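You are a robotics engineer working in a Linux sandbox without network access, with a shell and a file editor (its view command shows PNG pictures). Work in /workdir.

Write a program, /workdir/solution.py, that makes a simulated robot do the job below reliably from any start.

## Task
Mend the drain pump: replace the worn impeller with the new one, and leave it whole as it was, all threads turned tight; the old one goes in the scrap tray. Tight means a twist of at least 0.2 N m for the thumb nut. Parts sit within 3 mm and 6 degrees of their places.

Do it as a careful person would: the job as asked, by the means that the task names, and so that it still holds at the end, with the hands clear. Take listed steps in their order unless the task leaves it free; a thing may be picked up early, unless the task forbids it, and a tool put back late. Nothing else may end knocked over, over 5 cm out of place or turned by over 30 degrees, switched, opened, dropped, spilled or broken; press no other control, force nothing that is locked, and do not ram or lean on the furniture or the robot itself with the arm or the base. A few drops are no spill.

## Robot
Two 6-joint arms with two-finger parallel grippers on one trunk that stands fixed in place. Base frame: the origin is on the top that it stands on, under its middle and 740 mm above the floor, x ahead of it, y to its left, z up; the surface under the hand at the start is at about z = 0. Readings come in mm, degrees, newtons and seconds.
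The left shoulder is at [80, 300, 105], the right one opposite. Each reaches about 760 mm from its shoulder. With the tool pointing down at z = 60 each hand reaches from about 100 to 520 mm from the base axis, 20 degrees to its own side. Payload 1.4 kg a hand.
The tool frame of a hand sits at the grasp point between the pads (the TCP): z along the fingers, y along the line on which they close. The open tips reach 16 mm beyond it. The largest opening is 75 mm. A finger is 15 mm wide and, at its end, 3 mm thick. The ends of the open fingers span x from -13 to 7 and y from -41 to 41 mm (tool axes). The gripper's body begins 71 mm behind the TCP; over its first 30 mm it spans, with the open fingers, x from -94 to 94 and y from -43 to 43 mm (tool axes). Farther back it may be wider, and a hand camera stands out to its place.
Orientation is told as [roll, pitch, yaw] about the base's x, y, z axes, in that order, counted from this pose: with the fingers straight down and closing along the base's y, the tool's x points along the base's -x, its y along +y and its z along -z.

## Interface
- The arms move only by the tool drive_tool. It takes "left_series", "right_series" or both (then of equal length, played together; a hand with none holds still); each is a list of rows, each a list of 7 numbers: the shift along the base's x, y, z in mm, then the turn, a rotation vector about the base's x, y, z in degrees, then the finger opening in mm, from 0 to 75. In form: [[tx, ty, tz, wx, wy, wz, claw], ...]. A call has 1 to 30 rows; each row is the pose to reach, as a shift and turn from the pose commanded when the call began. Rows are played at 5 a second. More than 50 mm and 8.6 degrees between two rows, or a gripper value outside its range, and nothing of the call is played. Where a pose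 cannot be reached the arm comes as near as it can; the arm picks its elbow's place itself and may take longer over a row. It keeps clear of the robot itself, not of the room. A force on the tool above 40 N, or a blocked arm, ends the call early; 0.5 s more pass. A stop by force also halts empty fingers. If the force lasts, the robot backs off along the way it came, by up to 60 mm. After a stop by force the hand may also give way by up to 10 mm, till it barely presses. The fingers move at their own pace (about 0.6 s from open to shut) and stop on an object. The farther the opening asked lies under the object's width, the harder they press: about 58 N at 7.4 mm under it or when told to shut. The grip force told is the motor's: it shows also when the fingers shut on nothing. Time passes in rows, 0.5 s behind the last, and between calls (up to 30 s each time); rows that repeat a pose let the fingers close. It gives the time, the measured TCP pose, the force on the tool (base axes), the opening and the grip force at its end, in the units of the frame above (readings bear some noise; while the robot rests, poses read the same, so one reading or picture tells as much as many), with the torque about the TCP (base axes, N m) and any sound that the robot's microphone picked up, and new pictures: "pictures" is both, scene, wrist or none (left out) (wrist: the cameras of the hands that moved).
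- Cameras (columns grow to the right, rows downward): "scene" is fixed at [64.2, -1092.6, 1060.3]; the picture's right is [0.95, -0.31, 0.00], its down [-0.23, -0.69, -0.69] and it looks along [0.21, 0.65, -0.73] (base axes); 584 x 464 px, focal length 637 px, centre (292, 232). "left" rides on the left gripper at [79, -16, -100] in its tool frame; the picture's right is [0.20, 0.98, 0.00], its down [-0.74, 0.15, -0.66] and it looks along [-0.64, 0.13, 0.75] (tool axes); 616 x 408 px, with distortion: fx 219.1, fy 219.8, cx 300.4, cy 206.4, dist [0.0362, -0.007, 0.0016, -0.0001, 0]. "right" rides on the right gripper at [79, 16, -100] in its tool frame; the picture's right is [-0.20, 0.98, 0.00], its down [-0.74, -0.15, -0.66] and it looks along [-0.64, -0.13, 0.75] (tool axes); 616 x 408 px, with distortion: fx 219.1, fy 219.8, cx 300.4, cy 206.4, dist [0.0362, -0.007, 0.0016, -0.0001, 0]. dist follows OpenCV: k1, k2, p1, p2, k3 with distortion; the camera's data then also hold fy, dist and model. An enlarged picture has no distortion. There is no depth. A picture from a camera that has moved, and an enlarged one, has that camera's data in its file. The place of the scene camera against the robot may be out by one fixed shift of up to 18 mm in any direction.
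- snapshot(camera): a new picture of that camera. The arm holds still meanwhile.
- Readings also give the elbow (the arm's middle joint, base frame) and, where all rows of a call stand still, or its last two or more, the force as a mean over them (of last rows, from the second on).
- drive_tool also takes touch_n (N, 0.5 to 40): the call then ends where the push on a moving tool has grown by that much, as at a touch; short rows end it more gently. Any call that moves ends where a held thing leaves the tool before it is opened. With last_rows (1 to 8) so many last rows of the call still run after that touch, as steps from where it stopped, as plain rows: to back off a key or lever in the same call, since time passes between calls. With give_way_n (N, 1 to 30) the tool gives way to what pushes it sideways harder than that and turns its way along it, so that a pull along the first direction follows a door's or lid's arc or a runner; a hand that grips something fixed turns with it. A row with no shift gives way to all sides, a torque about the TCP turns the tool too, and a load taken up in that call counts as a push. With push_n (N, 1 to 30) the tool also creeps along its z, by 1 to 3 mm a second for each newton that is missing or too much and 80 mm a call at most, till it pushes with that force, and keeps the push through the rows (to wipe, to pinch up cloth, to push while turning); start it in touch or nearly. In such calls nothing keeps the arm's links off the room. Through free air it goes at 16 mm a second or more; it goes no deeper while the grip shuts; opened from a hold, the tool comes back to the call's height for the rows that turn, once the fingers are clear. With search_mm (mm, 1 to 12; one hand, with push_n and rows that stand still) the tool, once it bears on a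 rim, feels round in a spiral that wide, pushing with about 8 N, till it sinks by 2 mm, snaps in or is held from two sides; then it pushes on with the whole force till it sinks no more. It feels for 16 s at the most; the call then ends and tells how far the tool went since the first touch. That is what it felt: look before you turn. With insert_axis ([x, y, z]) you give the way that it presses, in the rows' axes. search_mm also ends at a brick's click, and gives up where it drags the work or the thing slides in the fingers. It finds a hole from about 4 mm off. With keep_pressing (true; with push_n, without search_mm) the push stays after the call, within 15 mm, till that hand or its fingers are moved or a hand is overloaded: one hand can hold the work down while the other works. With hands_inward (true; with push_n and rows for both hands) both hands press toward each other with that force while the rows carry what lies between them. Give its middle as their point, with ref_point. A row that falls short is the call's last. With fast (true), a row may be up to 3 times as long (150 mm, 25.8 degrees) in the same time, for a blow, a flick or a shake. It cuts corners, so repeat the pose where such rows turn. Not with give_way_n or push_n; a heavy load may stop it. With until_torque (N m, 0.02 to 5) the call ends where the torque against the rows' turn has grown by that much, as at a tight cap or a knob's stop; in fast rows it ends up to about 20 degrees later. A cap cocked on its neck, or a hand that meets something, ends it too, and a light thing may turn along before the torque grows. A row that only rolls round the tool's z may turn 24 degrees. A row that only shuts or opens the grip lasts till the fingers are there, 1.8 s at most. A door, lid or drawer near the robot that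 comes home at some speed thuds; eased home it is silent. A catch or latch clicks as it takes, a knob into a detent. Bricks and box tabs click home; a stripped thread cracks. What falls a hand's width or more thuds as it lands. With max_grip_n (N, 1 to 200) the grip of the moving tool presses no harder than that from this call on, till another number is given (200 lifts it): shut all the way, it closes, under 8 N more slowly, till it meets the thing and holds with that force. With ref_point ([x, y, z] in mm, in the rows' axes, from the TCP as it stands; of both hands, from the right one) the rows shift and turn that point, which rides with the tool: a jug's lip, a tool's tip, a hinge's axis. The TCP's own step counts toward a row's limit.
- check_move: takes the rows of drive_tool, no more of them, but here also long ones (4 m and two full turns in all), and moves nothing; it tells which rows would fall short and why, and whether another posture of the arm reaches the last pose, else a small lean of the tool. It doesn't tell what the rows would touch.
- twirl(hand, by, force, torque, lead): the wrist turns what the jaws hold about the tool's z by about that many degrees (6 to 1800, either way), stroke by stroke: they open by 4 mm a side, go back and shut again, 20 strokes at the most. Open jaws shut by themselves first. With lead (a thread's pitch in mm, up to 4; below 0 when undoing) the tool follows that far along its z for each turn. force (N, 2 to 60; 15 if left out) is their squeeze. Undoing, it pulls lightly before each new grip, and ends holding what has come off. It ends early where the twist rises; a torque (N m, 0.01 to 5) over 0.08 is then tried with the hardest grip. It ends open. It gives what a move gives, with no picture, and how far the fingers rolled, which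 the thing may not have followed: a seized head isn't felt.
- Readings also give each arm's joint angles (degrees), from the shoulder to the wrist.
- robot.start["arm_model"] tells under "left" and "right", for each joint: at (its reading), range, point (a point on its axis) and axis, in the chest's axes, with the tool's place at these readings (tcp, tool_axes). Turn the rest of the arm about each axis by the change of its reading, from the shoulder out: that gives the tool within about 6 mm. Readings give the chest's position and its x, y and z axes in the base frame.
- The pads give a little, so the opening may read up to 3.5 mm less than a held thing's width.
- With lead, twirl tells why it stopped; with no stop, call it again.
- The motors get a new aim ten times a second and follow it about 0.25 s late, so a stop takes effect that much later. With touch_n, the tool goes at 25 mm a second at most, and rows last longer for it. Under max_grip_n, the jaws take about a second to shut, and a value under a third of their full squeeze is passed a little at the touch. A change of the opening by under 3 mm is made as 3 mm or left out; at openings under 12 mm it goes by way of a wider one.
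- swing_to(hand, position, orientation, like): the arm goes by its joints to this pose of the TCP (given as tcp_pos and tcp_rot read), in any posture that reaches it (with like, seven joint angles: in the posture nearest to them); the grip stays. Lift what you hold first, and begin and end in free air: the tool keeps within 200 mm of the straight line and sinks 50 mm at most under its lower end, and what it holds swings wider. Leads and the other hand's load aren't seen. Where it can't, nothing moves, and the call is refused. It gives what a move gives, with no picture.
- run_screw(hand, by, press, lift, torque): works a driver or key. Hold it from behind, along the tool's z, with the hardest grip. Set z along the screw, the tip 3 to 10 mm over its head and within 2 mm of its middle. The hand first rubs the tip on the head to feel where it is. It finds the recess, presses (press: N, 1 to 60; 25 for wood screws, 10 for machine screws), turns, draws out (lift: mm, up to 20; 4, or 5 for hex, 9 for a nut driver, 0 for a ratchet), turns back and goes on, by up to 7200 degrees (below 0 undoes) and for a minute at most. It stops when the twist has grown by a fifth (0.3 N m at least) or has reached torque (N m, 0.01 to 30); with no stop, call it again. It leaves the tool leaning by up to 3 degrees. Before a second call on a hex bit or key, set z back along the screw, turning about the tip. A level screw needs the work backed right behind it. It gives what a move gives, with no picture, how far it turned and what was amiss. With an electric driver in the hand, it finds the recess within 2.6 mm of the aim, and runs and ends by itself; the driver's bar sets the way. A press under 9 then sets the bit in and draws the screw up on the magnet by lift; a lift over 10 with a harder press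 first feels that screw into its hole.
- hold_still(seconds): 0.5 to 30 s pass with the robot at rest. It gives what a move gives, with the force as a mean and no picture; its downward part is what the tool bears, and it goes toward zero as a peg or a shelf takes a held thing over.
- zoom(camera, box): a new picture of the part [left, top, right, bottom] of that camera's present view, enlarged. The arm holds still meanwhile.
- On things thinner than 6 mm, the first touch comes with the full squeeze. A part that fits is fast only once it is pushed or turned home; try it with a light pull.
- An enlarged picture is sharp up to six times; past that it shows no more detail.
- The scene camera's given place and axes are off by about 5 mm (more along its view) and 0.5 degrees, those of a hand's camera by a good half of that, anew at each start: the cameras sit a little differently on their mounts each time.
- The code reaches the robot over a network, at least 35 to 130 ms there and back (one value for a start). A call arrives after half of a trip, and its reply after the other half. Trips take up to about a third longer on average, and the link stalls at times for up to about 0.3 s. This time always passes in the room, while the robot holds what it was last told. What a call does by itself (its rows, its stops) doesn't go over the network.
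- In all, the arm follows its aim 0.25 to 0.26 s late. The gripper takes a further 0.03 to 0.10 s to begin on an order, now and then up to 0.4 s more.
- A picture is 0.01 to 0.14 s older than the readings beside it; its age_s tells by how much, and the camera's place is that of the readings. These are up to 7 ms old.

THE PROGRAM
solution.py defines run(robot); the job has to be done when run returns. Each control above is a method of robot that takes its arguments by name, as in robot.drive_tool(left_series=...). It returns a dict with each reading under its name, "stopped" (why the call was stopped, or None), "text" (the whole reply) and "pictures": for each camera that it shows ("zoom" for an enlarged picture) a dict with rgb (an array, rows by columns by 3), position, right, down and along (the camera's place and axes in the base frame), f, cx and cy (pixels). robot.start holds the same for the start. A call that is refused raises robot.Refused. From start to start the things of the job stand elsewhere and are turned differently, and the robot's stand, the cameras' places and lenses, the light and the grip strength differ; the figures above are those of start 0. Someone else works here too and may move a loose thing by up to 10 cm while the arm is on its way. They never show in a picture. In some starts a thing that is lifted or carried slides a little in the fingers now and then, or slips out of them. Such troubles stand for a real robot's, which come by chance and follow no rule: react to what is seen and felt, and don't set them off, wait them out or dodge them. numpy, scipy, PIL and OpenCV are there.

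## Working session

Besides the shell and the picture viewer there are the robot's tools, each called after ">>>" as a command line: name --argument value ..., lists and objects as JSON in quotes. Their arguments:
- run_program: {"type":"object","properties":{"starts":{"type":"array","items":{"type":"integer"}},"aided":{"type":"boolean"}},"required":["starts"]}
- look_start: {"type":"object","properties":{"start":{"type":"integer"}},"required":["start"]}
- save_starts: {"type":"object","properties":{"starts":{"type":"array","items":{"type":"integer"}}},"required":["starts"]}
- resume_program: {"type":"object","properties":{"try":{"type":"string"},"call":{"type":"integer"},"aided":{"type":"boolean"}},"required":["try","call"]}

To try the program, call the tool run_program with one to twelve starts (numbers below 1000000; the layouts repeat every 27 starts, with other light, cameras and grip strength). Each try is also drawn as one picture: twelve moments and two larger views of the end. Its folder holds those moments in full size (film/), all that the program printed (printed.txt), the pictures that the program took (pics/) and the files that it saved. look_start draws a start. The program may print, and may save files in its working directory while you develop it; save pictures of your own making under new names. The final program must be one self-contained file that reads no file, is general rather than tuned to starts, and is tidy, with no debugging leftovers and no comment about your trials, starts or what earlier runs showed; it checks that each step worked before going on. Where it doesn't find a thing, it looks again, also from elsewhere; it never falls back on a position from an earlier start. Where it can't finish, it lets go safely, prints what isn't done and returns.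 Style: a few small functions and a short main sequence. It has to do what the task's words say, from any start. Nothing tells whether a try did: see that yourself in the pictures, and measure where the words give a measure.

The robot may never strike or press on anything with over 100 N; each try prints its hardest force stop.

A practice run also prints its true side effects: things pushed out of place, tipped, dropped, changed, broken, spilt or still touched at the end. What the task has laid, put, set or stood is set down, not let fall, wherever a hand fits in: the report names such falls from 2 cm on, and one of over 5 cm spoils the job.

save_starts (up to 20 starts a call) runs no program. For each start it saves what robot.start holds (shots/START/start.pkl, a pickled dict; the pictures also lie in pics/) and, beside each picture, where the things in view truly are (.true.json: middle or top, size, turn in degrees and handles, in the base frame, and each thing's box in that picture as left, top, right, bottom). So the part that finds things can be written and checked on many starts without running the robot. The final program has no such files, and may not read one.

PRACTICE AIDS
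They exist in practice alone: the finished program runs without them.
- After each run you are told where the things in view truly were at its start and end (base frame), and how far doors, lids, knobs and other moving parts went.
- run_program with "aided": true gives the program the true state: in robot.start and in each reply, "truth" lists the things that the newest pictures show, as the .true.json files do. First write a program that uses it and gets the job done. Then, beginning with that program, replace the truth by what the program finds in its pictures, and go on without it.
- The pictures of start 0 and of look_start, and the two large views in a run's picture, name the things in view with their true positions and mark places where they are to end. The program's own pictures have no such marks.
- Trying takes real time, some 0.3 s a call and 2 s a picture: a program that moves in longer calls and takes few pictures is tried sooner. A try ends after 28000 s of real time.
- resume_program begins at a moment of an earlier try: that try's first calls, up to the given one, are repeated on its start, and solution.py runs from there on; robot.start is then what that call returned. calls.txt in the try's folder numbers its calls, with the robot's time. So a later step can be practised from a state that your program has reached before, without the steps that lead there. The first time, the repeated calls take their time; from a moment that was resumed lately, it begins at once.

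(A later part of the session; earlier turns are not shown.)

```bash
cd /workdir && wc -l src/* && cat dev/build.sh && cat src/60_carry*
```

```text
  168 src/10_geometry.py
  136 src/20_shapes.py
  165 src/30_vision.py
  100 src/35_search.py
  173 src/40_hand.py
  223 src/50_cell.py
  261 src/60_carry.py
  141 src/70_nuts.py
  149 src/80_main.py
 1516 total
#!/bin/bash
# build.sh [experiment]: dev build; build.sh final: clean build
cd /workdir
if [ "$1" = final ]; then cat src/*.py | grep -v '# dev$' > solution.py
else cat src/*.py dev/devtools.py ${1:+dev/$1.py} > solution.py; fi
python3 -m py_compile solution.py
# ---------------------------------------------------------------- taking, setting down and fitting

NUDGES = (0, 0), (1.4, 0), (-1.4, 0), (0, 1.4), (0, -1.4)  # mm; tried in turn on a part that does not go home
LEANS = -36, -18, 0, 18, 36, 42  # of the fingers at a fallen nut; two of them 72 degrees apart stand it up


def sight(cell, hand, part, slack, base=None):
    """From one close picture, correct the pose of a part and of the one that it is on or above."""
    base = base or (cell.pump if part.carrier is cell.pump else part)
    middle = 0.6 * part.middle + 0.4 * base.middle
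    view = hand.look(middle, 1.3 * norm(part.middle - middle) + part.radius + 8 + 1.5 * slack)
    axis, ray, ways = base.pose[:3, 2], middle - place_of(view.camera), yawed(-24, -16, -8, 8, 16, 24)
    if base in cell.nuts:
        ways = [NUT_FLIPPED] if abs(axis @ ray) < 0.87 * norm(ray) else []  # end on, both ends look alike
    if not any(cell.see(hand, view, base, doubt, ways if doubt > NEAR else ()) for doubt in sorted({slack, FAR})):
        raise base.missing()
    if axis @ base.pose[:3, 2] < 0:
        raise Trouble(f"the {base.name} is the other way round")
    if part is not base and not any(cell.see(hand, view, part, doubt) for doubt in (2, 8)):
        raise part.missing()


def line_up(hand, look, goal, tolerance):
    """Look and move by turns until the hand stands at the pose that `goal` gives."""
    for attempt in range(10):
        look(NEAR if attempt else FAR)
        miss = apply(goal(), GRIP) - apply(hand.pose, GRIP)
        turned = norm(turn_between(hand.pose, goal()))
        note("  miss", miss, turned, hand.sag * 10)  # dev
        if max(norm(miss[:2]), abs(miss[2]) / 2, turned / 2) < tolerance * (1 + 0.15 * attempt):
            return
        hand.reach(goal())
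    raise Trouble("the hand does not come to rest where it should")


def effort(hand, posts, tool, lift):
    return strain(hand, posts, tool, lift) + abs(joint_angles(hand.name, tool)[5] / 45) ** 3


def jam(cell, part, tool):
    """How badly a part's neighbours on the bench are in the way of the closing fingers and of the camera."""
    needed = np.vstack([PAD_SWEEP, SIGHT_LINE]) * (1, part.width / 2 + 10, 1)
    gaps = np.full(len(needed), 4.0)
    for other in cell.neighbours(part) if part.carrier is None else ():
        points = apply(inv(other.pose) @ tool, needed)
        for solid in other.model:
            gaps = np.minimum(gaps, (points @ solid.planes[:, :3].T + solid.planes[:, 3]).max(1))
    return ((4 - gaps) ** 2).sum()


def plan_grip(cell, part, target):
    """The cost, the hand, and its pose in the part's frame, that best serve to take a part and to deliver it."""
    options = []
    for hand, lean in itertools.product(cell.hands, (10, 18, 26, 34, 42)):
        posts, grips = cell.posts(hand), [gripping(UP * part.grip, yaw, lean) for yaw in range(0, 360, 15)]
        taking, giving = ([effort(hand, posts, frame @ grip, part.entry + 15) for grip in grips]
                          for frame in (part.pose, target))
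        stride, extra = part.period // 15, (lean / 15) ** 2 + 8 * (hand is not cell.busy)
        options += [(taking[i] + jam(cell, part, part.pose @ grip) + min(giving[i % stride::stride]) + extra,
                     hand, grip) for i, grip in enumerate(grips)]
    note(" plan", part.name, *[getattr(v, 'name', v) for v in min(options, key=lambda option: option[0])[:2]])  # dev
    return min(options, key=lambda option: option[0])


def best_turn(cell, part, target):
    """Of the ways in which a held part may stand at a target, the cost of the easiest, and that way."""
    hand, posts = part.carrier, cell.posts(part.carrier)
    return min(((effort(hand, posts, target @ way @ inv(part.local), part.entry + 15), way) for way in part.turns()),
               key=lambda option: option[0])


def straddle(cell, hand, part, grip, claw):
    """Bring the open fingers down on both sides of a part."""
    above = part.height - part.grip + (10 if tilt_of(part.pose) < 45 else 18)
    travel(cell, hand, raised(grip(), above + 30), claw)
    line_up(hand, lambda slack: sight(cell, hand, part, slack), lambda: raised(grip(), above), 1.3)
    hand.rise(apply(grip(), GRIP)[2] - apply(hand.pose, GRIP)[2], step=7)


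def lift(cell, hand, part):
    """Raise a gripped part. One that is still fast on the pump is only pulled lightly, and left."""
    before, pull = hand.pose[2, 3], (3.5 if part in cell.nuts else 7) + 0.013 * norm(part.middle - hand.shoulder)
    support, local = part.carrier, part.local
    part.settle(part.pose, hand)
    hand.rise(pull, step=4)
    note("  lift", hand.pose[2, 3] - before)  # dev
    if support is cell.pump:
        if hand.pose[2, 3] < before + 3:
            part.carrier, part.local = support, local
            hand.rise(-pull)
            return False
        hand.rise(part.entry + 5, step=4)
    return True


def pick(cell, hand, part, grip):
    """Grip a part with the tool at a pose in the part's frame, and lift it."""
    straddle(cell, hand, part, lambda: part.pose @ grip, part.width + 16)
    sight(cell, hand, part, 2 * NEAR)
    width = part.height if abs(grip[2, 1]) > 0.7 else part.width
    hand.set_claw(width - 5)
    if not hand.grips or not width - 3.5 < hand.gap < width + 1:
        raise part.missing()
    if not lift(cell, hand, part):
        raise Trouble(f"the {part.name} does not come off")


def let_go(part, support):
    hand = part.carrier
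    part.settle(part.pose, support)
    hand.set_claw(part.width + 16)
    hand.rise(part.height - part.grip + 25, step=8)


def parking_spot(cell, hand, part, space=60, leeway=70):
    """A pose on the bare bench, on a part's side of the pump, with space for the hand and in its easy reach."""
    free, side = cell.bare.copy(), (part.middle - cell.pump.middle) * (1, 1, 0)
    for other in cell.standing():
        if other is not part:
            free &= distances(other.middle) > other.foot
    room, away = distance_transform_edt(free) * CELL - part.radius, distances(hand.shoulder)
    cost = (distances(cell.pump.middle + side / max(norm(side) / 70, 1))
            + 4 * (abs(away - 300) - leeway).clip(0) + 2 * (170 - CELLS[..., 0]).clip(0)
            + 3 * (space - room).clip(0) + 1000 * ((room < 25) | (away < 190)) + 100 * (10 - room).clip(0))
    spot = CELLS[np.unravel_index(cost.argmin(), cost.shape)]
    return upright(*spot, yaw_of(part.pose) + bearing(spot - hand.shoulder) - bearing(part.middle - hand.shoulder))


def check_bare(cell, hand, part, spot):
    """Make sure that nothing has come to lie where a part is to be set down."""
    view, near = hand.overview(), distances(place_of(spot)) < part.radius + 8
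    eye, solids = place_of(view.camera), hand.body() + placed(part.pose, part.model)
    open_to_view = np.zeros_like(near)
    open_to_view[near] = (first_hit(solids, eye, CELLS[near] - eye)[0] < 0) & view.shows(view.pixel(CELLS[near]))
    covered = binary_opening(open_to_view & ~view.bare_cells(shade=0.35), iterations=2)
    note("  covered", covered.sum(), open_to_view.sum(), near.sum())  # dev
    cell.bare &= ~covered
    if covered.any():
        raise Trouble(f"something lies where the {part.name} was to go")


def put_down(cell, part, support, target):
    """Lower a held part onto the pose that `target` gives, until it stands, and let it go."""
    hand, way = part.carrier, best_turn(cell, part, target())[1]
    if not support:
        cell.bare &= distances(place_of(target())) > 10  # no spot is tried twice
    travel(cell, hand, raised(target() @ way @ inv(part.local), 50))
    if support:
        sight(cell, hand, support, FAR)
    else:
        check_bare(cell, hand, part, target())
    if cell.see(hand, hand.look(part.middle, part.radius + 20), part, 2 * NEAR):
        hand.reach(raised(target() @ way @ inv(part.local), 16))
    held_up = hand.lower(24 + part.pose[2, 3] - target()[2, 3])
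    if held_up < 5:
        raise Trouble(f"the {part.name} found nothing to stand on")
    hand.rise(held_up - 2)
    let_go(part, support)
    sight(cell, hand, part, 2 * NEAR)


def drops(cell, hand, nut):
    """Tool poses, with their costs, in which a hand could let go of a fallen nut in an open place."""
    posts, spot = cell.posts(hand), apply(parking_spot(cell, hand, nut, space=120, leeway=15), UP * nut.grip)
    tools = [gripping(spot, yaw, lean) for yaw in range(0, 360, 20) for lean in LEANS]
    return [(effort(hand, posts, tool, 20), tool) for tool in tools]


def best_drop(hand, tools, local):
    """The cost and the pose in which to set a held nut down: best upright, next on its side and facing the hand."""
    options = [(np.inf, None)]
    for cost, tool in tools:
        end, outward = tool @ local, (place_of(tool) - hand.shoulder)[:2]
        off, facing = wrapped(tilt_of(end), 90), end[:2, 2] @ outward / norm(outward)
        if abs(off) < 27:
            options.append((cost + (off / 10) ** 2 + (0, 120 + 30 * facing, 270)[round(tilt_of(end) / 90)], end))
    return min(options, key=lambda option: option[0])


def plan_rescue(cell, nut):
    """The cost, the hand and the grip, on rim or ends, to bring a stray nut nearer to standing in the open."""
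    options, lying = [], 30 < tilt_of(nut.pose) < 150
    for hand in cell.hands:
        posts, tools = cell.posts(hand), drops(cell, hand, nut)
        for yaw, lean in itertools.product(range(0, 360, 90 if lying else 30), LEANS):
            tool = gripping(nut.middle, bearing(nut.pose[:3, 2]) + yaw, lean)
            taking = effort(hand, posts, tool, 20) + jam(cell, nut, tool)
            options.append((taking + best_drop(hand, tools, inv(tool) @ nut.pose)[0], taking, hand, tool))
    _, cost, hand, tool = min(options, key=lambda option: option[0])
    note(" tumble", _, cost, hand.name, tilt_of(nut.pose), 'ends' if abs((inv(nut.pose) @ tool)[2, 1]) > .7 else 'rim', joint_angles(hand.name, tool), nut.middle, 'jam', jam(cell, nut, tool))  # dev
    return cost, hand, inv(nut.pose) @ tool


def held_upright(part):
    return tilt_of(part.local) > 130


def set_aside(cell, part):
    """Put a held part on the bench."""
    hand = part.carrier
    cost, end = (0, parking_spot(cell, hand, part)) if held_upright(part) else best_drop(
        hand, drops(cell, hand, part), part.local)
    note(" aside", cost, end is not None and tilt_of(end), end is not None and place_of(end))  # dev
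    if cost > 270 + cell.effort_limit:
        raise Trouble(f"there is no room for the {part.name}")
    put_down(cell, part, None, lambda: end)


def take(cell, part, target):
    """Get a part into a hand that can bring it to a target, by way of the bench if need be."""
    for _ in range(5):
        if part.carrier not in cell.hands:
            cost, hand, grip = plan_grip(cell, part, target)
            if part in cell.nuts and part.carrier is None and (cost > AWKWARD or tilt_of(part.pose) > 20):
                cost, hand, grip = plan_rescue(cell, part)
            if cost > cell.effort_limit:
                raise (cell.pump if part.carrier is cell.pump else part).missing()
            pick(cell, hand, part, grip)
        if held_upright(part) and best_turn(cell, part, target)[0] < 100 + cell.effort_limit:
            return
        set_aside(cell, part)
    raise Trouble(f"the {part.name} cannot be taken the right way")


def insert(cell, hand, part, nudge):
    """Line a held part up over its seat and lower it until it is held up; tells how high it is then."""
    def goal():
        return cell.pump.pose @ raised(part.seat, part.entry + 4) @ nudge @ inv(part.local)

    def look(slack):
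        sight(cell, hand, part, slack, cell.pump)
        sight(cell, hand, part, 2)

    line_up(hand, look, goal, 0.6)
    note("  lined", true_rel(cell, part))  # dev
    held_up = hand.lower(part.entry + 20)
    look(NEAR)
    note("  inserted", held_up, true_rel(cell, part))  # dev
    hand.rise(held_up - 2)
    return cell.over_seat(part)


def put_on_pump(cell, part, rests_at):
    """Thread a held part onto its studs or shaft, until it is at most `rests_at` over its seat."""
    hand = part.carrier
    part.seat = part.seat @ best_turn(cell, part, cell.pump.pose @ part.seat)[1]
    travel(cell, hand, cell.pump.pose @ raised(part.seat, part.entry + 29) @ inv(part.local))
    nudges = [upright(x, y, 0, 50 * (x + y) / part.radius) for x, y in NUDGES]
    if part is cell.new:
        nudges += yawed(30, 15, -15)  # the corners of the shaft may point elsewhere
    for nudge in nudges:
        height = insert(cell, hand, part, nudge)
        if height < rests_at:
            let_go(part, cell.pump)
            sight(cell, hand, part, NEAR)
            note("  released", true_rel(cell, part))  # dev
            return
        hand.rise(part.entry + 10 - height, step=4)
    raise Trouble(f"the {part.name} does not go home")
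```

```bash
cd /workdir && cat src/70_nuts* src/80_main*
```

```text
# ---------------------------------------------------------------- turning the nuts

PITCH, THREAD = 1.0, 6.0  # mm a turn; height over the seat at which a nut leaves its thread
OPEN, LIGHT, FIRM = 38.0, 22.5, 10.0  # finger openings asked for at a nut
PINCH, PAD_RATE = 23.0, 7.8  # N of the light grip, which slips on a seated nut; N per mm of the opening
TWIST = 0.38  # N m, beyond the joints' friction


def plan_strokes(cell, nut):
    """The hand, its lean and the yaws (in the pump's frame) between which it best turns a nut."""
    options = []
    for hand, lean in itertools.product(cell.hands, (10, 15, 20, 25)):
        posts = cell.posts(hand)
        yaws = bearing(nut.middle - hand.shoulder) - yaw_of(cell.pump.pose) + np.arange(-110, 111, 10)
        strains = [strain(hand, posts, cell.pump.pose @ gripping(apply(nut.seat, UP * nut.grip), yaw, lean), 12)
                   for yaw in yaws]
        options += [(max(strains[i - 1:j + 2]) + 500 / (j - i) + (lean / 10) ** 2, hand, lean, yaws[i], yaws[j])
                    for i, j in itertools.combinations(range(1, len(yaws) - 1), 2) if j - i >= 6]
    note(" strokes", [round(float(v)) if not isinstance(v, Hand) else v.name for v in min(options, key=lambda option: option[0])])  # dev
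    return min(options, key=lambda option: option[0])[1:]


class Strokes:
    """A hand at a nut that turns it stroke by stroke; `way` is 1 to undo it and -1 to do it up."""

    def __init__(self, cell, nut, way):
        self.cell, self.nut, self.way, self.offset = cell, nut, way, np.zeros(3)
        self.hand, self.lean, *ends = plan_strokes(cell, nut)
        self.start, self.sweep = ends[way < 0], ends[1] - ends[0]
        self.lead, self.friction = PITCH * self.sweep / 360, []
        straddle(cell, self.hand, nut, lambda: self.grip(self.sweep / 2), OPEN)
        self.go_back(self.sweep / 2, gain=0.9)
        for _ in range(3):
            if norm(self.miss) > 1.5:
                self.go_back(30, gain=0.7)
        self.hand.set_claw(LIGHT)
        self.light = LIGHT + np.clip((self.hand.read("gripper_force") - PINCH) / PAD_RATE, -1.3, 1.3)
        self.hand.set_claw(OPEN)

    @property
    def height(self):
        return self.cell.over_seat(self.nut)

    @property
    def miss(self):
        """How far the hand has to go to be on the nut at the start of a stroke."""
        return apply(self.grip(0), GRIP) - self.offset - apply(self.hand.pose, GRIP)

    def grip(self, angle, press=0.0):
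        """The tool's pose on the nut, so many degrees into a stroke."""
        point = place_of(self.nut.local) + UP * (self.nut.grip + self.way * PITCH * angle / 360 - press)
        return pose(self.offset) @ self.cell.pump.pose @ gripping(point, self.start + self.way * angle, self.lean)

    def twist(self):
        return -self.way * self.hand.read("ft_torque")[2]

    def way_forth(self, angle, press):
        return [self.grip(a, press) for a in (*np.linspace(0, angle, 1 + int(np.ceil(angle / 20))), angle)]

    def way_back(self, angle):
        """Back to the start of the stroke and a little beyond, so that the joints' friction is taken up."""
        return [self.grip(a) for a in (angle, *np.linspace(angle, -10, 2 + int(angle / 20))[1:], 0)]

    def go_back(self, angle, gain=0.4):
        self.hand.play(self.way_back(angle), OPEN, swing=21)
        self.correct(gain)

    def correct(self, gain=0.4):
        """Allow for the arm's lag, and see where the nut is now."""
        self.offset = self.offset + gain * self.miss
        sight(self.cell, self.hand, self.nut, NEAR)
        self.friction.append(self.twist())
        note("  stroke", self.height, self.miss, self.twist(), true('drain pump motor'), true_of(self.nut, self.nut.pose), int(time.time() - DEV['t0']))  # dev

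    def quick(self, tighter=0.0, press=0.0):
        forth, back = self.way_forth(self.sweep, press), self.way_back(self.sweep)
        claws = [OPEN] + [self.light - tighter] * len(forth) + [OPEN] * len(back)
        self.hand.play([self.grip(0)] + forth + back, claws, swing=21)
        self.correct()

    def draw_off(self):
        """A stroke with a light pull, short if little thread is left; tells whether the nut has come off."""
        angle = min(max(360 * (THREAD - self.height) / PITCH, 60), self.sweep)
        self.hand.play([self.grip(0)] * 2, [OPEN, self.light])
        self.hand.play(self.way_forth(angle, -2), swing=21)
        if lift(self.cell, self.hand, self.nut):
            self.hand.set_claw(FIRM)
            return True
        self.go_back(angle)
        return False

    def creep(self, angles, claw, limit, press=0.0):
        """Turn in steps until the twist has grown to a limit; gives the last angle and the twist."""
        self.hand.set_claw(claw)
        for angle in angles:
            self.hand.play([self.grip(angle, press)] * 2, swing=21)
            twist = self.twist() - np.median(self.friction)
            note("   creep", angle, twist, turn_between(self.hand.aim, self.hand.pose)[2], self.hand.read("force"), self.hand.gap)  # dev
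            if twist > limit:
                break
        return angle, twist

    def careful(self):
        """A stroke that stops where the nut meets its seat and then tightens; gives the twist once it is tight."""
        before = self.cell.pump.pose
        angle, twist = self.creep(np.arange(20, self.sweep, 20), self.light, 0.13)
        if twist > 0.13:
            angle, twist = self.creep(angle + np.arange(0, 25, 2), FIRM, TWIST, press=8)
            self.hand.play([self.grip(angle - 2)])
        self.hand.set_claw(OPEN)
        self.go_back(angle)
        pump_slides = abs(turn_between(before, self.cell.pump.pose)[2]) > 4
        return twist if twist > (0.7 * TWIST if pump_slides else TWIST) else None


def unscrew(cell, nut):
    """Turn a nut up its thread until the hand has it."""
    strokes = Strokes(cell, nut, 1)
    first = strokes.height
    for turned in np.arange(0, 3600, strokes.sweep):
        stuck = turned > 350 and strokes.height < first + 0.5
        if strokes.height < THREAD - 1.6 and turned < 2400:
            strokes.quick(tighter=stuck * turned / 250)
        elif strokes.draw_off():
            return
    raise Trouble("a thumb nut does not come undone")


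def screw_tight(cell, nut):
    strokes = Strokes(cell, nut, -1)
    seated_by = 360 * (strokes.height + 1) / PITCH
    for turned in np.arange(0, 4500, strokes.sweep):
        if strokes.height > 1.1 + strokes.lead and turned < seated_by:
            strokes.quick(press=2 * (strokes.height > THREAD - 1))
        elif twist := strokes.careful():
            print(f"A thumb nut is tight, at {twist:.2f} N m.")
            strokes.hand.rise(30, step=8)
            return
    raise Trouble("a thumb nut does not get tight")


# ---------------------------------------------------------------- the job

TRIES = 14


def hover(cell, part):
    """Take a hand to where it has a good look at a part."""
    cost, hand, grip = plan_grip(cell, part, part.pose)
    if cost > cell.effort_limit:
        raise (cell.pump if part.carrier is cell.pump else part).missing()
    travel(cell, hand, raised(part.pose @ grip, 50), 75)
    return hand


def study(cell, part):
    """See from close by which way the outlet points, so that the cover can be put back that way."""
    hand = hover(cell, part)
    if not cell.see(hand, hand.look(cell.pump.middle, 110), cell.pump, FAR, yawed(120, 240)):
        raise cell.pump.missing()


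def park(cell, part):
    """Take a part off the pump and stand it on the bench."""
    if part.carrier is cell.pump and part in cell.nuts:
        unscrew(cell, part)
    elif part.carrier is cell.pump:
        take(cell, part, parking_spot(cell, cell.busy, part))
    if part.carrier in cell.hands:
        set_aside(cell, part)


def confirm(cell, part):
    """See that a part lies on the pump or in the tray, as it is thought to."""
    if part.carrier is cell.tray:
        sight(cell, hover(cell, part), cell.tray, FAR)
    sight(cell, cell.busy, part, FAR)


def scrap(cell, part):
    """Lay a part in the tray, or see that it still lies there."""
    if part.carrier is cell.tray:
        return confirm(cell, part)
    take(cell, part, cell.tray.pose @ TRAY_FLOOR)
    put_down(cell, part, cell.tray, lambda: cell.tray.pose @ TRAY_FLOOR)


def mount(cell, part):
    """Put a part on the pump, and do it up if it is a nut."""
    rests_at = THREAD + 2.5 if part in cell.nuts else 3
    if part.carrier is not cell.pump or cell.over_seat(part) > rests_at:
        take(cell, part, cell.pump.pose @ part.seat)
        put_on_pump(cell, part, rests_at)
    if cell.over_seat(part) > rests_at:
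        raise Trouble(f"the {part.name} has not gone home")
    if part in cell.nuts:
        screw_tight(cell, part)
    part.local = part.seat


def seen_on(cell, part, support, local):
    """Whether a missing part shows on the pump or the tray, about at a pose in that one's frame."""
    before = part.carrier, part.local
    part.carrier, part.local = support, local
    with contextlib.suppress(Trouble):
        confirm(cell, part)
    if part.lost:
        part.carrier, part.local = before
    return part.known


def recover(cell, part):
    """Look for a missing part on its studs or shaft, in the tray, and on the bench."""
    over_pump = part.seat is not None and norm((part.middle - cell.pump.middle)[:2]) < 100
    if over_pump and seen_on(cell, part, cell.pump, raised(part.seat, THREAD / 2)):
        return
    if part is cell.worn and seen_on(cell, part, cell.tray, TRAY_FLOOR):
        return
    find(cell, part)
    if part in cell.nuts:
        inspect(cell, part)


def back_off(cell):
    """After trouble: let go of whatever is not carried, and rise."""
    hand = cell.busy
    for part in cell.carried_by(hand):
        if not hand.grips:
            part.settle(part.pose, None)
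        part.lost = not hand.grips
    if not cell.carried_by(hand):
        hand.set_claw(np.clip(hand.gap + 12, 45, 75))
    with contextlib.suppress(Trouble):
        hand.rise(np.clip(240 - hand.aim[2, 3], 0, 45), step=48)
    hand.sync()


def persist(cell, step, part):
    """Do a step; after trouble, back off, find out where things are and try again."""
    for attempt in range(TRIES):
        cell.effort_limit = AWKWARD * (1 + attempt / 7)
        try:
            if attempt:
                back_off(cell)
            for other in cell.parts:
                if other.lost:
                    recover(cell, other)
            save_cell(cell)  # dev
            note("STEP", step.__name__, part.name, "call", DEV['calls'], int(time.time() - DEV['t0']))  # dev
            return step(cell, part)
        except Trouble as trouble:
            note("TROUBLE", trouble)  # dev
            print(f"Could not {step.__name__} the {part.name}: {trouble}.")
            reason = trouble
            cell.busy.shun_goal(25 * attempt)
    raise reason


def empty_hand(cell):
    """After giving up: stand whatever is still carried on the bench."""
    for _ in range(TRIES):
        with contextlib.suppress(Trouble):
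            back_off(cell)
            for part in cell.carried_by(cell.busy):
                set_aside(cell, part)
            return


def plan(cell):
    return ([(study, cell.cover)] + [(park, nut) for nut in cell.nuts]
            + [(park, cell.cover), (scrap, cell.worn), (mount, cell.new), (mount, cell.cover)]
            + [(mount, nut) for nut in cell.nuts] + [(scrap, cell.worn)])


def run(robot):
    cell = Cell(robot)
    steps = plan(cell)
    with contextlib.suppress(Trouble):  # what the survey misses is looked for before the first step
        survey(cell)
    try:
        while steps:
            persist(cell, *steps[0])
            del steps[0]
        print("The pump is mended.")
    except Trouble as trouble:
        print(f"Gave up: {trouble}. Not done:", ", ".join(f"{step.__name__} the {part.name}" for step, part in steps))
        empty_hand(cell)
    with contextlib.suppress(Trouble):
        retire(cell)
    note("DONE", DEV['calls'], int(time.time() - DEV['t0']))  # dev
```

```bash
cd /workdir && cat src/35_search* src/40_hand* 
```

```text
# ---------------------------------------------------------------- searching the bench

CELL = 5.0
CELLS = np.stack(np.meshgrid(np.arange(-50, 900, CELL), np.arange(-800, 800, CELL), 0.0, indexing="ij"), -1)[:, :, 0]


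def distances(point):
    return norm(CELLS[..., :2] - point[:2], axis=-1)


def on_cells(view, image, height=0.0):
    """An image of the view, laid out on the level plane at a height."""
    at = view.pixel(CELLS + UP * height).astype(np.float32)
    return cv2.remap(image, at[..., 0], at[..., 1], cv2.INTER_LINEAR)


class Overview(View):
    """A wide picture, with the looks that the bench has in it: of all that is large and light, it is the bluest."""

    def __init__(self, picture, correction):
        super().__init__(picture, correction)
        rays, eye = self.ray(np.mgrid[:self.size[0]:5, :self.size[1]:5].T), place_of(self.camera)
        ground = eye - rays * eye[2] / np.minimum(rays[..., 2:], -1e-6)
        looks = self.looks[::5, ::5][(abs(ground - (360, 0, 0)) < (400, 700, 1)).all(-1)]
        looks = np.vstack([looks[looks[:, 0] > 4.4], (5.0, -0.06, -0.11)])
        warmth = looks[:, 1:].sum(1)
        self.bench = np.median(looks[warmth <= np.percentile(warmth, 20)], 0)
        for _ in range(3):
            alike = looks[norm((looks - self.bench) * (0.3, 1, 1), axis=1) < 0.13]
            self.bench = np.median(np.vstack([alike, self.bench]), 0)

    def likeness(self, name):
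        """For each pixel, from 0 to 1, how much it looks like a material."""
        spread = np.append(0.4, 0.055 + 0.3 * abs(LOOKS[name][1:]))
        return np.exp(-0.5 * (((self.looks - self.bench - LOOKS[name]) / spread) ** 2).sum(2)).astype(np.float32)

    def bare_cells(self, shade=0.14):
        """The cells in which the bare bench shows, which may be bluer by `shade`."""
        light, yellow, red = cv2.split(cv2.blur(self.looks, (3, 3)) - self.bench.astype(np.float32))
        bare = (yellow + red > -shade) & (yellow + red < 0.14) & (abs(yellow - red) < 0.12) & (abs(light + 0.17) < 0.57)
        return binary_opening(on_cells(self, bare.astype(np.float32)) > 0.5, iterations=2)


def top_view(model):
    """Some points on top of a model and on the bench round it, by material."""
    low, high = (bound(np.vstack([solid.points for solid in model]), 0) for bound in (np.min, np.max))
    margin = 12 + 0.04 * norm(high - low)
    eye = UP * 1e5
    rays = np.random.default_rng(0).uniform(low - margin, high + margin, (1500, 3)) * (1, 1, 0) - eye
    index, depth = first_hit(model, eye, rays)
    points = eye + rays * np.minimum(depth, 1)[:, None]
    names = np.array([solid.look for solid in model] + ["bench"])[index]
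    return {name: points[names == name][:24] for name in sorted(set(names)) if (names == name).sum() > 20}


def search(view, model, yaws):
    """For each cell: how well the model's colours match when it stands there, at the best of the yaws."""
    samples, edge, levels = top_view(model), 60, {}
    for name, points in samples.items():
        image = view.likeness(name)
        if name == "bench":
            image += view.likeness("red")  # the floor of the tray
        for level in set(np.rint(points[:, 2] / CELL)):
            levels[name, level] = np.pad(on_cells(view, image, level * CELL), edge)
    rows, columns = CELLS.shape[:2]
    scores = np.ones((len(yaws), rows, columns), np.float32)
    for score, yaw in zip(scores, yaws):
        for name, points in samples.items():
            steps = np.rint(apply(upright(yaw=yaw), points) / CELL).astype(int) + (edge, edge, 0)
            score *= sum(levels[name, k][i:i + rows, j:j + columns] for i, j, k in steps) / len(steps) + 0.02
    return scores.max(0) ** (1 / len(samples))


def peaks(scores):
    """The best few places on a map of scores."""
    scores = scores.copy()
    for _ in range(3):
        cell = np.unravel_index(scores.argmax(), scores.shape)
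        if scores[cell] > 0.3:
            note("   candidate", CELLS[cell], scores[cell])  # dev
            yield CELLS[cell]
        scores[distances(CELLS[cell]) < 60] = 0


def recognise(camera, part, model, place):
    """Fit a model, in all its attitudes, to an enlarged picture of a place; the pose and the quality."""
    view = camera.look(place + UP * 0.7 * part.height, part.radius + 30)
    eye, slack, fits = place_of(view.camera), (max(12, 0.35 * part.radius), 12, 5, 8), []
    for sight_line in np.outer((1, 1.1, 0.9), place - eye):  # a tilted camera misjudges how far off the bench is
        guesses = [upright(*(eye + sight_line), yaw) @ attitude
                   for yaw in range(0, part.period, 15) for attitude in part.attitudes]
        due = 0.9 * part.radius * view.f / norm(sight_line)
        fits.append(best_fit(view, model, guesses, camera.body(), slack, due))
        if not 0.25 < fits[0][1] < 0.75:
            break
    frame, quality = max(fits, key=lambda result: result[1])
    note("   spot", DEV['n'], part.name, quality, place_of(frame), euler(frame), true_of(part, frame))  # dev
    return grounded(frame, part.height, eye), quality * (abs(frame[2, 3]) < 60)


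# ---------------------------------------------------------------- cameras and hands

STICTION = np.array([0.26, 0.45, 0.5, 0.44, 0.46, 0.38])  # degrees that a joint trails its command
HULL = np.array([(100, -25, -85), (100, 25, -85), (55, 0, -90), (10, -50, -71), (10, 50, -71), (-45, -50, -71),
                 (-45, 50, -71), (-94, -45, -71), (-94, 45, -71), (-130, 0, -200),
                 (7, -38, -45), (7, 38, -45), (-48, -25, -45), (-48, 25, -45)], float)
FOREARM_HULL = np.array([(0, y, z) for y in (-30, 30) for z in (120, 190)], float)
WRIST_HULL = np.array([(-40, -35, 0), (-40, 35, 0)], float)
TIPS = np.array([(0, -25, 15), (0, 25, 15)], float)
PAD_SWEEP = np.array([(x, share, z) for z in (15, 7, -1, -9) for x in np.linspace(6, z - 20, 4)
                      for share in (-1, -0.8, -0.6, 0.6, 0.8, 1)])  # y is a share of half the opening
SIGHT_LINE = np.array([GRIP + (0.66 * far, share, -0.75 * far) for far in range(18, 110, 4) for share in (-0.3, 0.3)])


class Camera:
    scope = 3000  # how far off it tells well where things are on the bench

    def __init__(self, robot, name):
        self.robot, self.name, self.correction = robot, name, np.eye(4)
        self.lens = View(robot.start["pictures"][name])

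    def body(self):
        """Solids that move with the camera and may hide things."""
        return []

    def overview(self):
        reply = self.robot.snapshot(camera=self.name)
        seen_truth(reply)  # dev
        return Overview(reply["pictures"][self.name], self.correction)

    def look(self, point, radius):
        """An enlarged picture of a ball round a point."""
        size, depth = self.lens.size, max(apply(inv(self.lens.camera), point)[2], 40)
        half = size * np.clip(radius * self.lens.f / depth / size[1], 1 / 12, 1 / 2)
        middle = np.clip(self.lens.pixel(point), half, size - half)
        box = [int(round(v)) for v in (*(middle - half), *(middle + half))]
        reply = self.robot.zoom(camera=self.name, box=box)
        seen_truth(reply)  # dev
        return View(reply["pictures"]["zoom"], self.correction)


class Hand(Camera):
    """One arm with its camera.

    The tool is bound for `goal`, is meant to be at `aim` now, is told `order`, and reads `pose`.
    """

    scope = 400

    def __init__(self, robot, name):
        super().__init__(robot, name)
        self.reply, self.shoulder = robot.start, SHOULDER[name]
        self.aim = self.order = self.goal = self.pose
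        self.snags = []  # postures in which things have gone wrong, and what it costs to try them again
        self.claw, self.sag, self.drag = 75.0, np.zeros(6), np.zeros(6)
        self.mount, self.trust = inv(self.pose) @ self.lens.camera, 0.6
        ahead = bearing(place_of(self.pose) - self.shoulder)
        self.home, self.rest = self.perch(ahead), self.perch(ahead, 260, 370, 70)

    def perch(self, azimuth, out=210, height=200, lean=15):
        """A pose drawn in high over the bench, from which the camera looks toward a bearing."""
        return gripping(self.shoulder * (1, 1, 0) + turn(UP * azimuth) @ (out, 0, height), azimuth, lean)

    def read(self, name):
        return np.array(self.reply[f"{self.name}_{name}"], float)

    @property
    def pose(self):
        rotation = Rotation.from_euler("xyz", self.read("tcp_rot"), degrees=True).as_matrix()
        return pose(self.read("tcp_pos"), rotation @ DOWN)

    @property
    def gap(self):
        return float(self.read("finger_gap"))

    @property
    def grips(self):
        return bool(self.read("gripper_force") > 6)

    def body(self):
        return placed(self.pose, fingers(self.gap) + PALM)

    def look(self, point, radius):
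        self.lens.camera = self.pose @ self.mount @ self.correction
        return super().look(point, radius)

    def calibrate(self):
        """Learn from the open fingertips how the camera sits on its mount."""
        view = self.look(place_of(self.pose), 40)
        seen, quality = best_fit(view, fingers(self.gap), [self.pose], placed(self.pose, PALM), (5, 5, 0.2, 0.2))
        note("calibrate", self.name, place_of(inv(self.pose) @ seen), quality)  # dev
        if quality > self.trust:
            self.correction = self.correction @ inv(view.camera) @ self.pose @ inv(seen) @ view.camera
            self.trust = quality

    def head_for(self, tool):
        """Aim at a pose; gives the order for it, which allows for the joints' friction."""
        before, self.aim = joint_angles(self.name, self.aim), within_reach(self.name, tool)
        angles = joint_angles(self.name, self.aim)
        self.drag = np.clip(self.drag + (angles - before) / 0.08, -1, 1)
        return arm_frames(self.name, angles + self.sag + self.drag * STICTION)[-1]

    def send(self, orders, claws):
        rows, last, fast = [], np.zeros(3), False
        for before, order, claw in zip((self.order, *orders), orders, claws):
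            short = turn_between(self.order, order)
            last = min((short, short * (1 - 360 / max(norm(short), 1e-12))), key=lambda way: norm(way - last))
            rows.append([float(v) for v in (*(place_of(order) - place_of(self.order)), *last, claw)])
            fast |= bool(norm(turn_between(before, order)) > 8 or norm(place_of(order) - place_of(before)) > 48)
        try:
            self.reply = self.robot.drive_tool(**{f"{self.name}_series": rows}, fast=fast)
            self.order, self.claw = orders[-1], claws[-1]
            trace(self, len(rows), fast)  # dev
            hitch = self.reply["stopped"] or ("out of reach" if "out of reach" in self.reply["text"] else None)
        except self.robot.Refused as refusal:
            hitch = refusal
        if hitch:
            if "held thing" not in str(hitch):
                self.shun_goal(150)
            self.aim = self.order = self.pose
            raise Trouble(f"the {self.name} arm stopped ({hitch})")

    def play(self, targets, claws=None, step=35.0, swing=6.0):
        """Drive through poses, in straight rows of at most `step` mm and `swing` degrees."""
        rows, last, self.goal = [], self.aim, targets[-1]
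        for target, claw in zip(targets, np.broadcast_to(self.claw if claws is None else claws, len(targets))):
            shift, turned = norm(place_of(target) - place_of(last)), norm(turn_between(last, target))
            count = 1 + int(max(shift / step, turned / swing))
            rows += [(self.head_for(between(last, target, (i + 1) / count)), claw) for i in range(count)]
            last = target
        for first in range(0, len(rows), 30):
            self.send(*zip(*rows[first:first + 30]))

    def sync(self):
        """Order the present aim outright, since rows only shift whatever was ordered before."""
        angles = Rotation.from_matrix(self.aim[:3, :3] @ DOWN).as_euler("xyz", degrees=True)
        with contextlib.suppress(self.robot.Refused):
            self.reply = self.robot.swing_to(hand=self.name, position=place_of(self.aim).tolist(),
                                             orientation=angles.tolist(), like=self.read("joint angles").tolist())
            self.order, self.sag = self.aim, np.zeros(6)
        trace(self, 0, "sync")  # dev

    def shun_goal(self, cost):
        self.snags.append((joint_angles(self.name, self.goal), cost))

    def set_claw(self, claw):
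        self.send([self.order], [claw])

    def rise(self, height, step=15.0):
        self.play([raised(self.aim, height)], step=step)

    def reach(self, goal):
        """Come down onto a pose with every joint on a known side of its friction, and learn the sag."""
        wanted = joint_angles(self.name, within_reach(self.name, goal))
        descent = wanted - joint_angles(self.name, raised(goal, 8))
        run_up = np.where(descent < -0.6, -1, 1) * np.maximum(abs(descent), (0.7, 1, 1, 1, 1, 1))
        self.play([arm_frames(self.name, wanted - share * run_up)[-1] for share in (1, 1, 0.7, 0.45, 0.25, 0.1, 0)])
        if norm(place_of(self.pose) - place_of(self.aim)) > 10:
            raise Trouble(f"something is in the way of the {self.name} hand")
        lag = np.clip(wanted - joint_angles(self.name, self.pose), -0.7, 0.7)
        self.sag = np.clip(self.sag + 0.7 * lag, -2, 2)

    def lower(self, most):
        """Go down in small steps until the hand is held up; tells by how much it lags then."""
        free = (self.pose - self.aim)[2, 3]
        for _ in range(int(most / 3)):
            self.rise(-3)
            held_up = (self.pose - self.aim)[2, 3] - free
            if held_up > 6:
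                break
        return held_up
```

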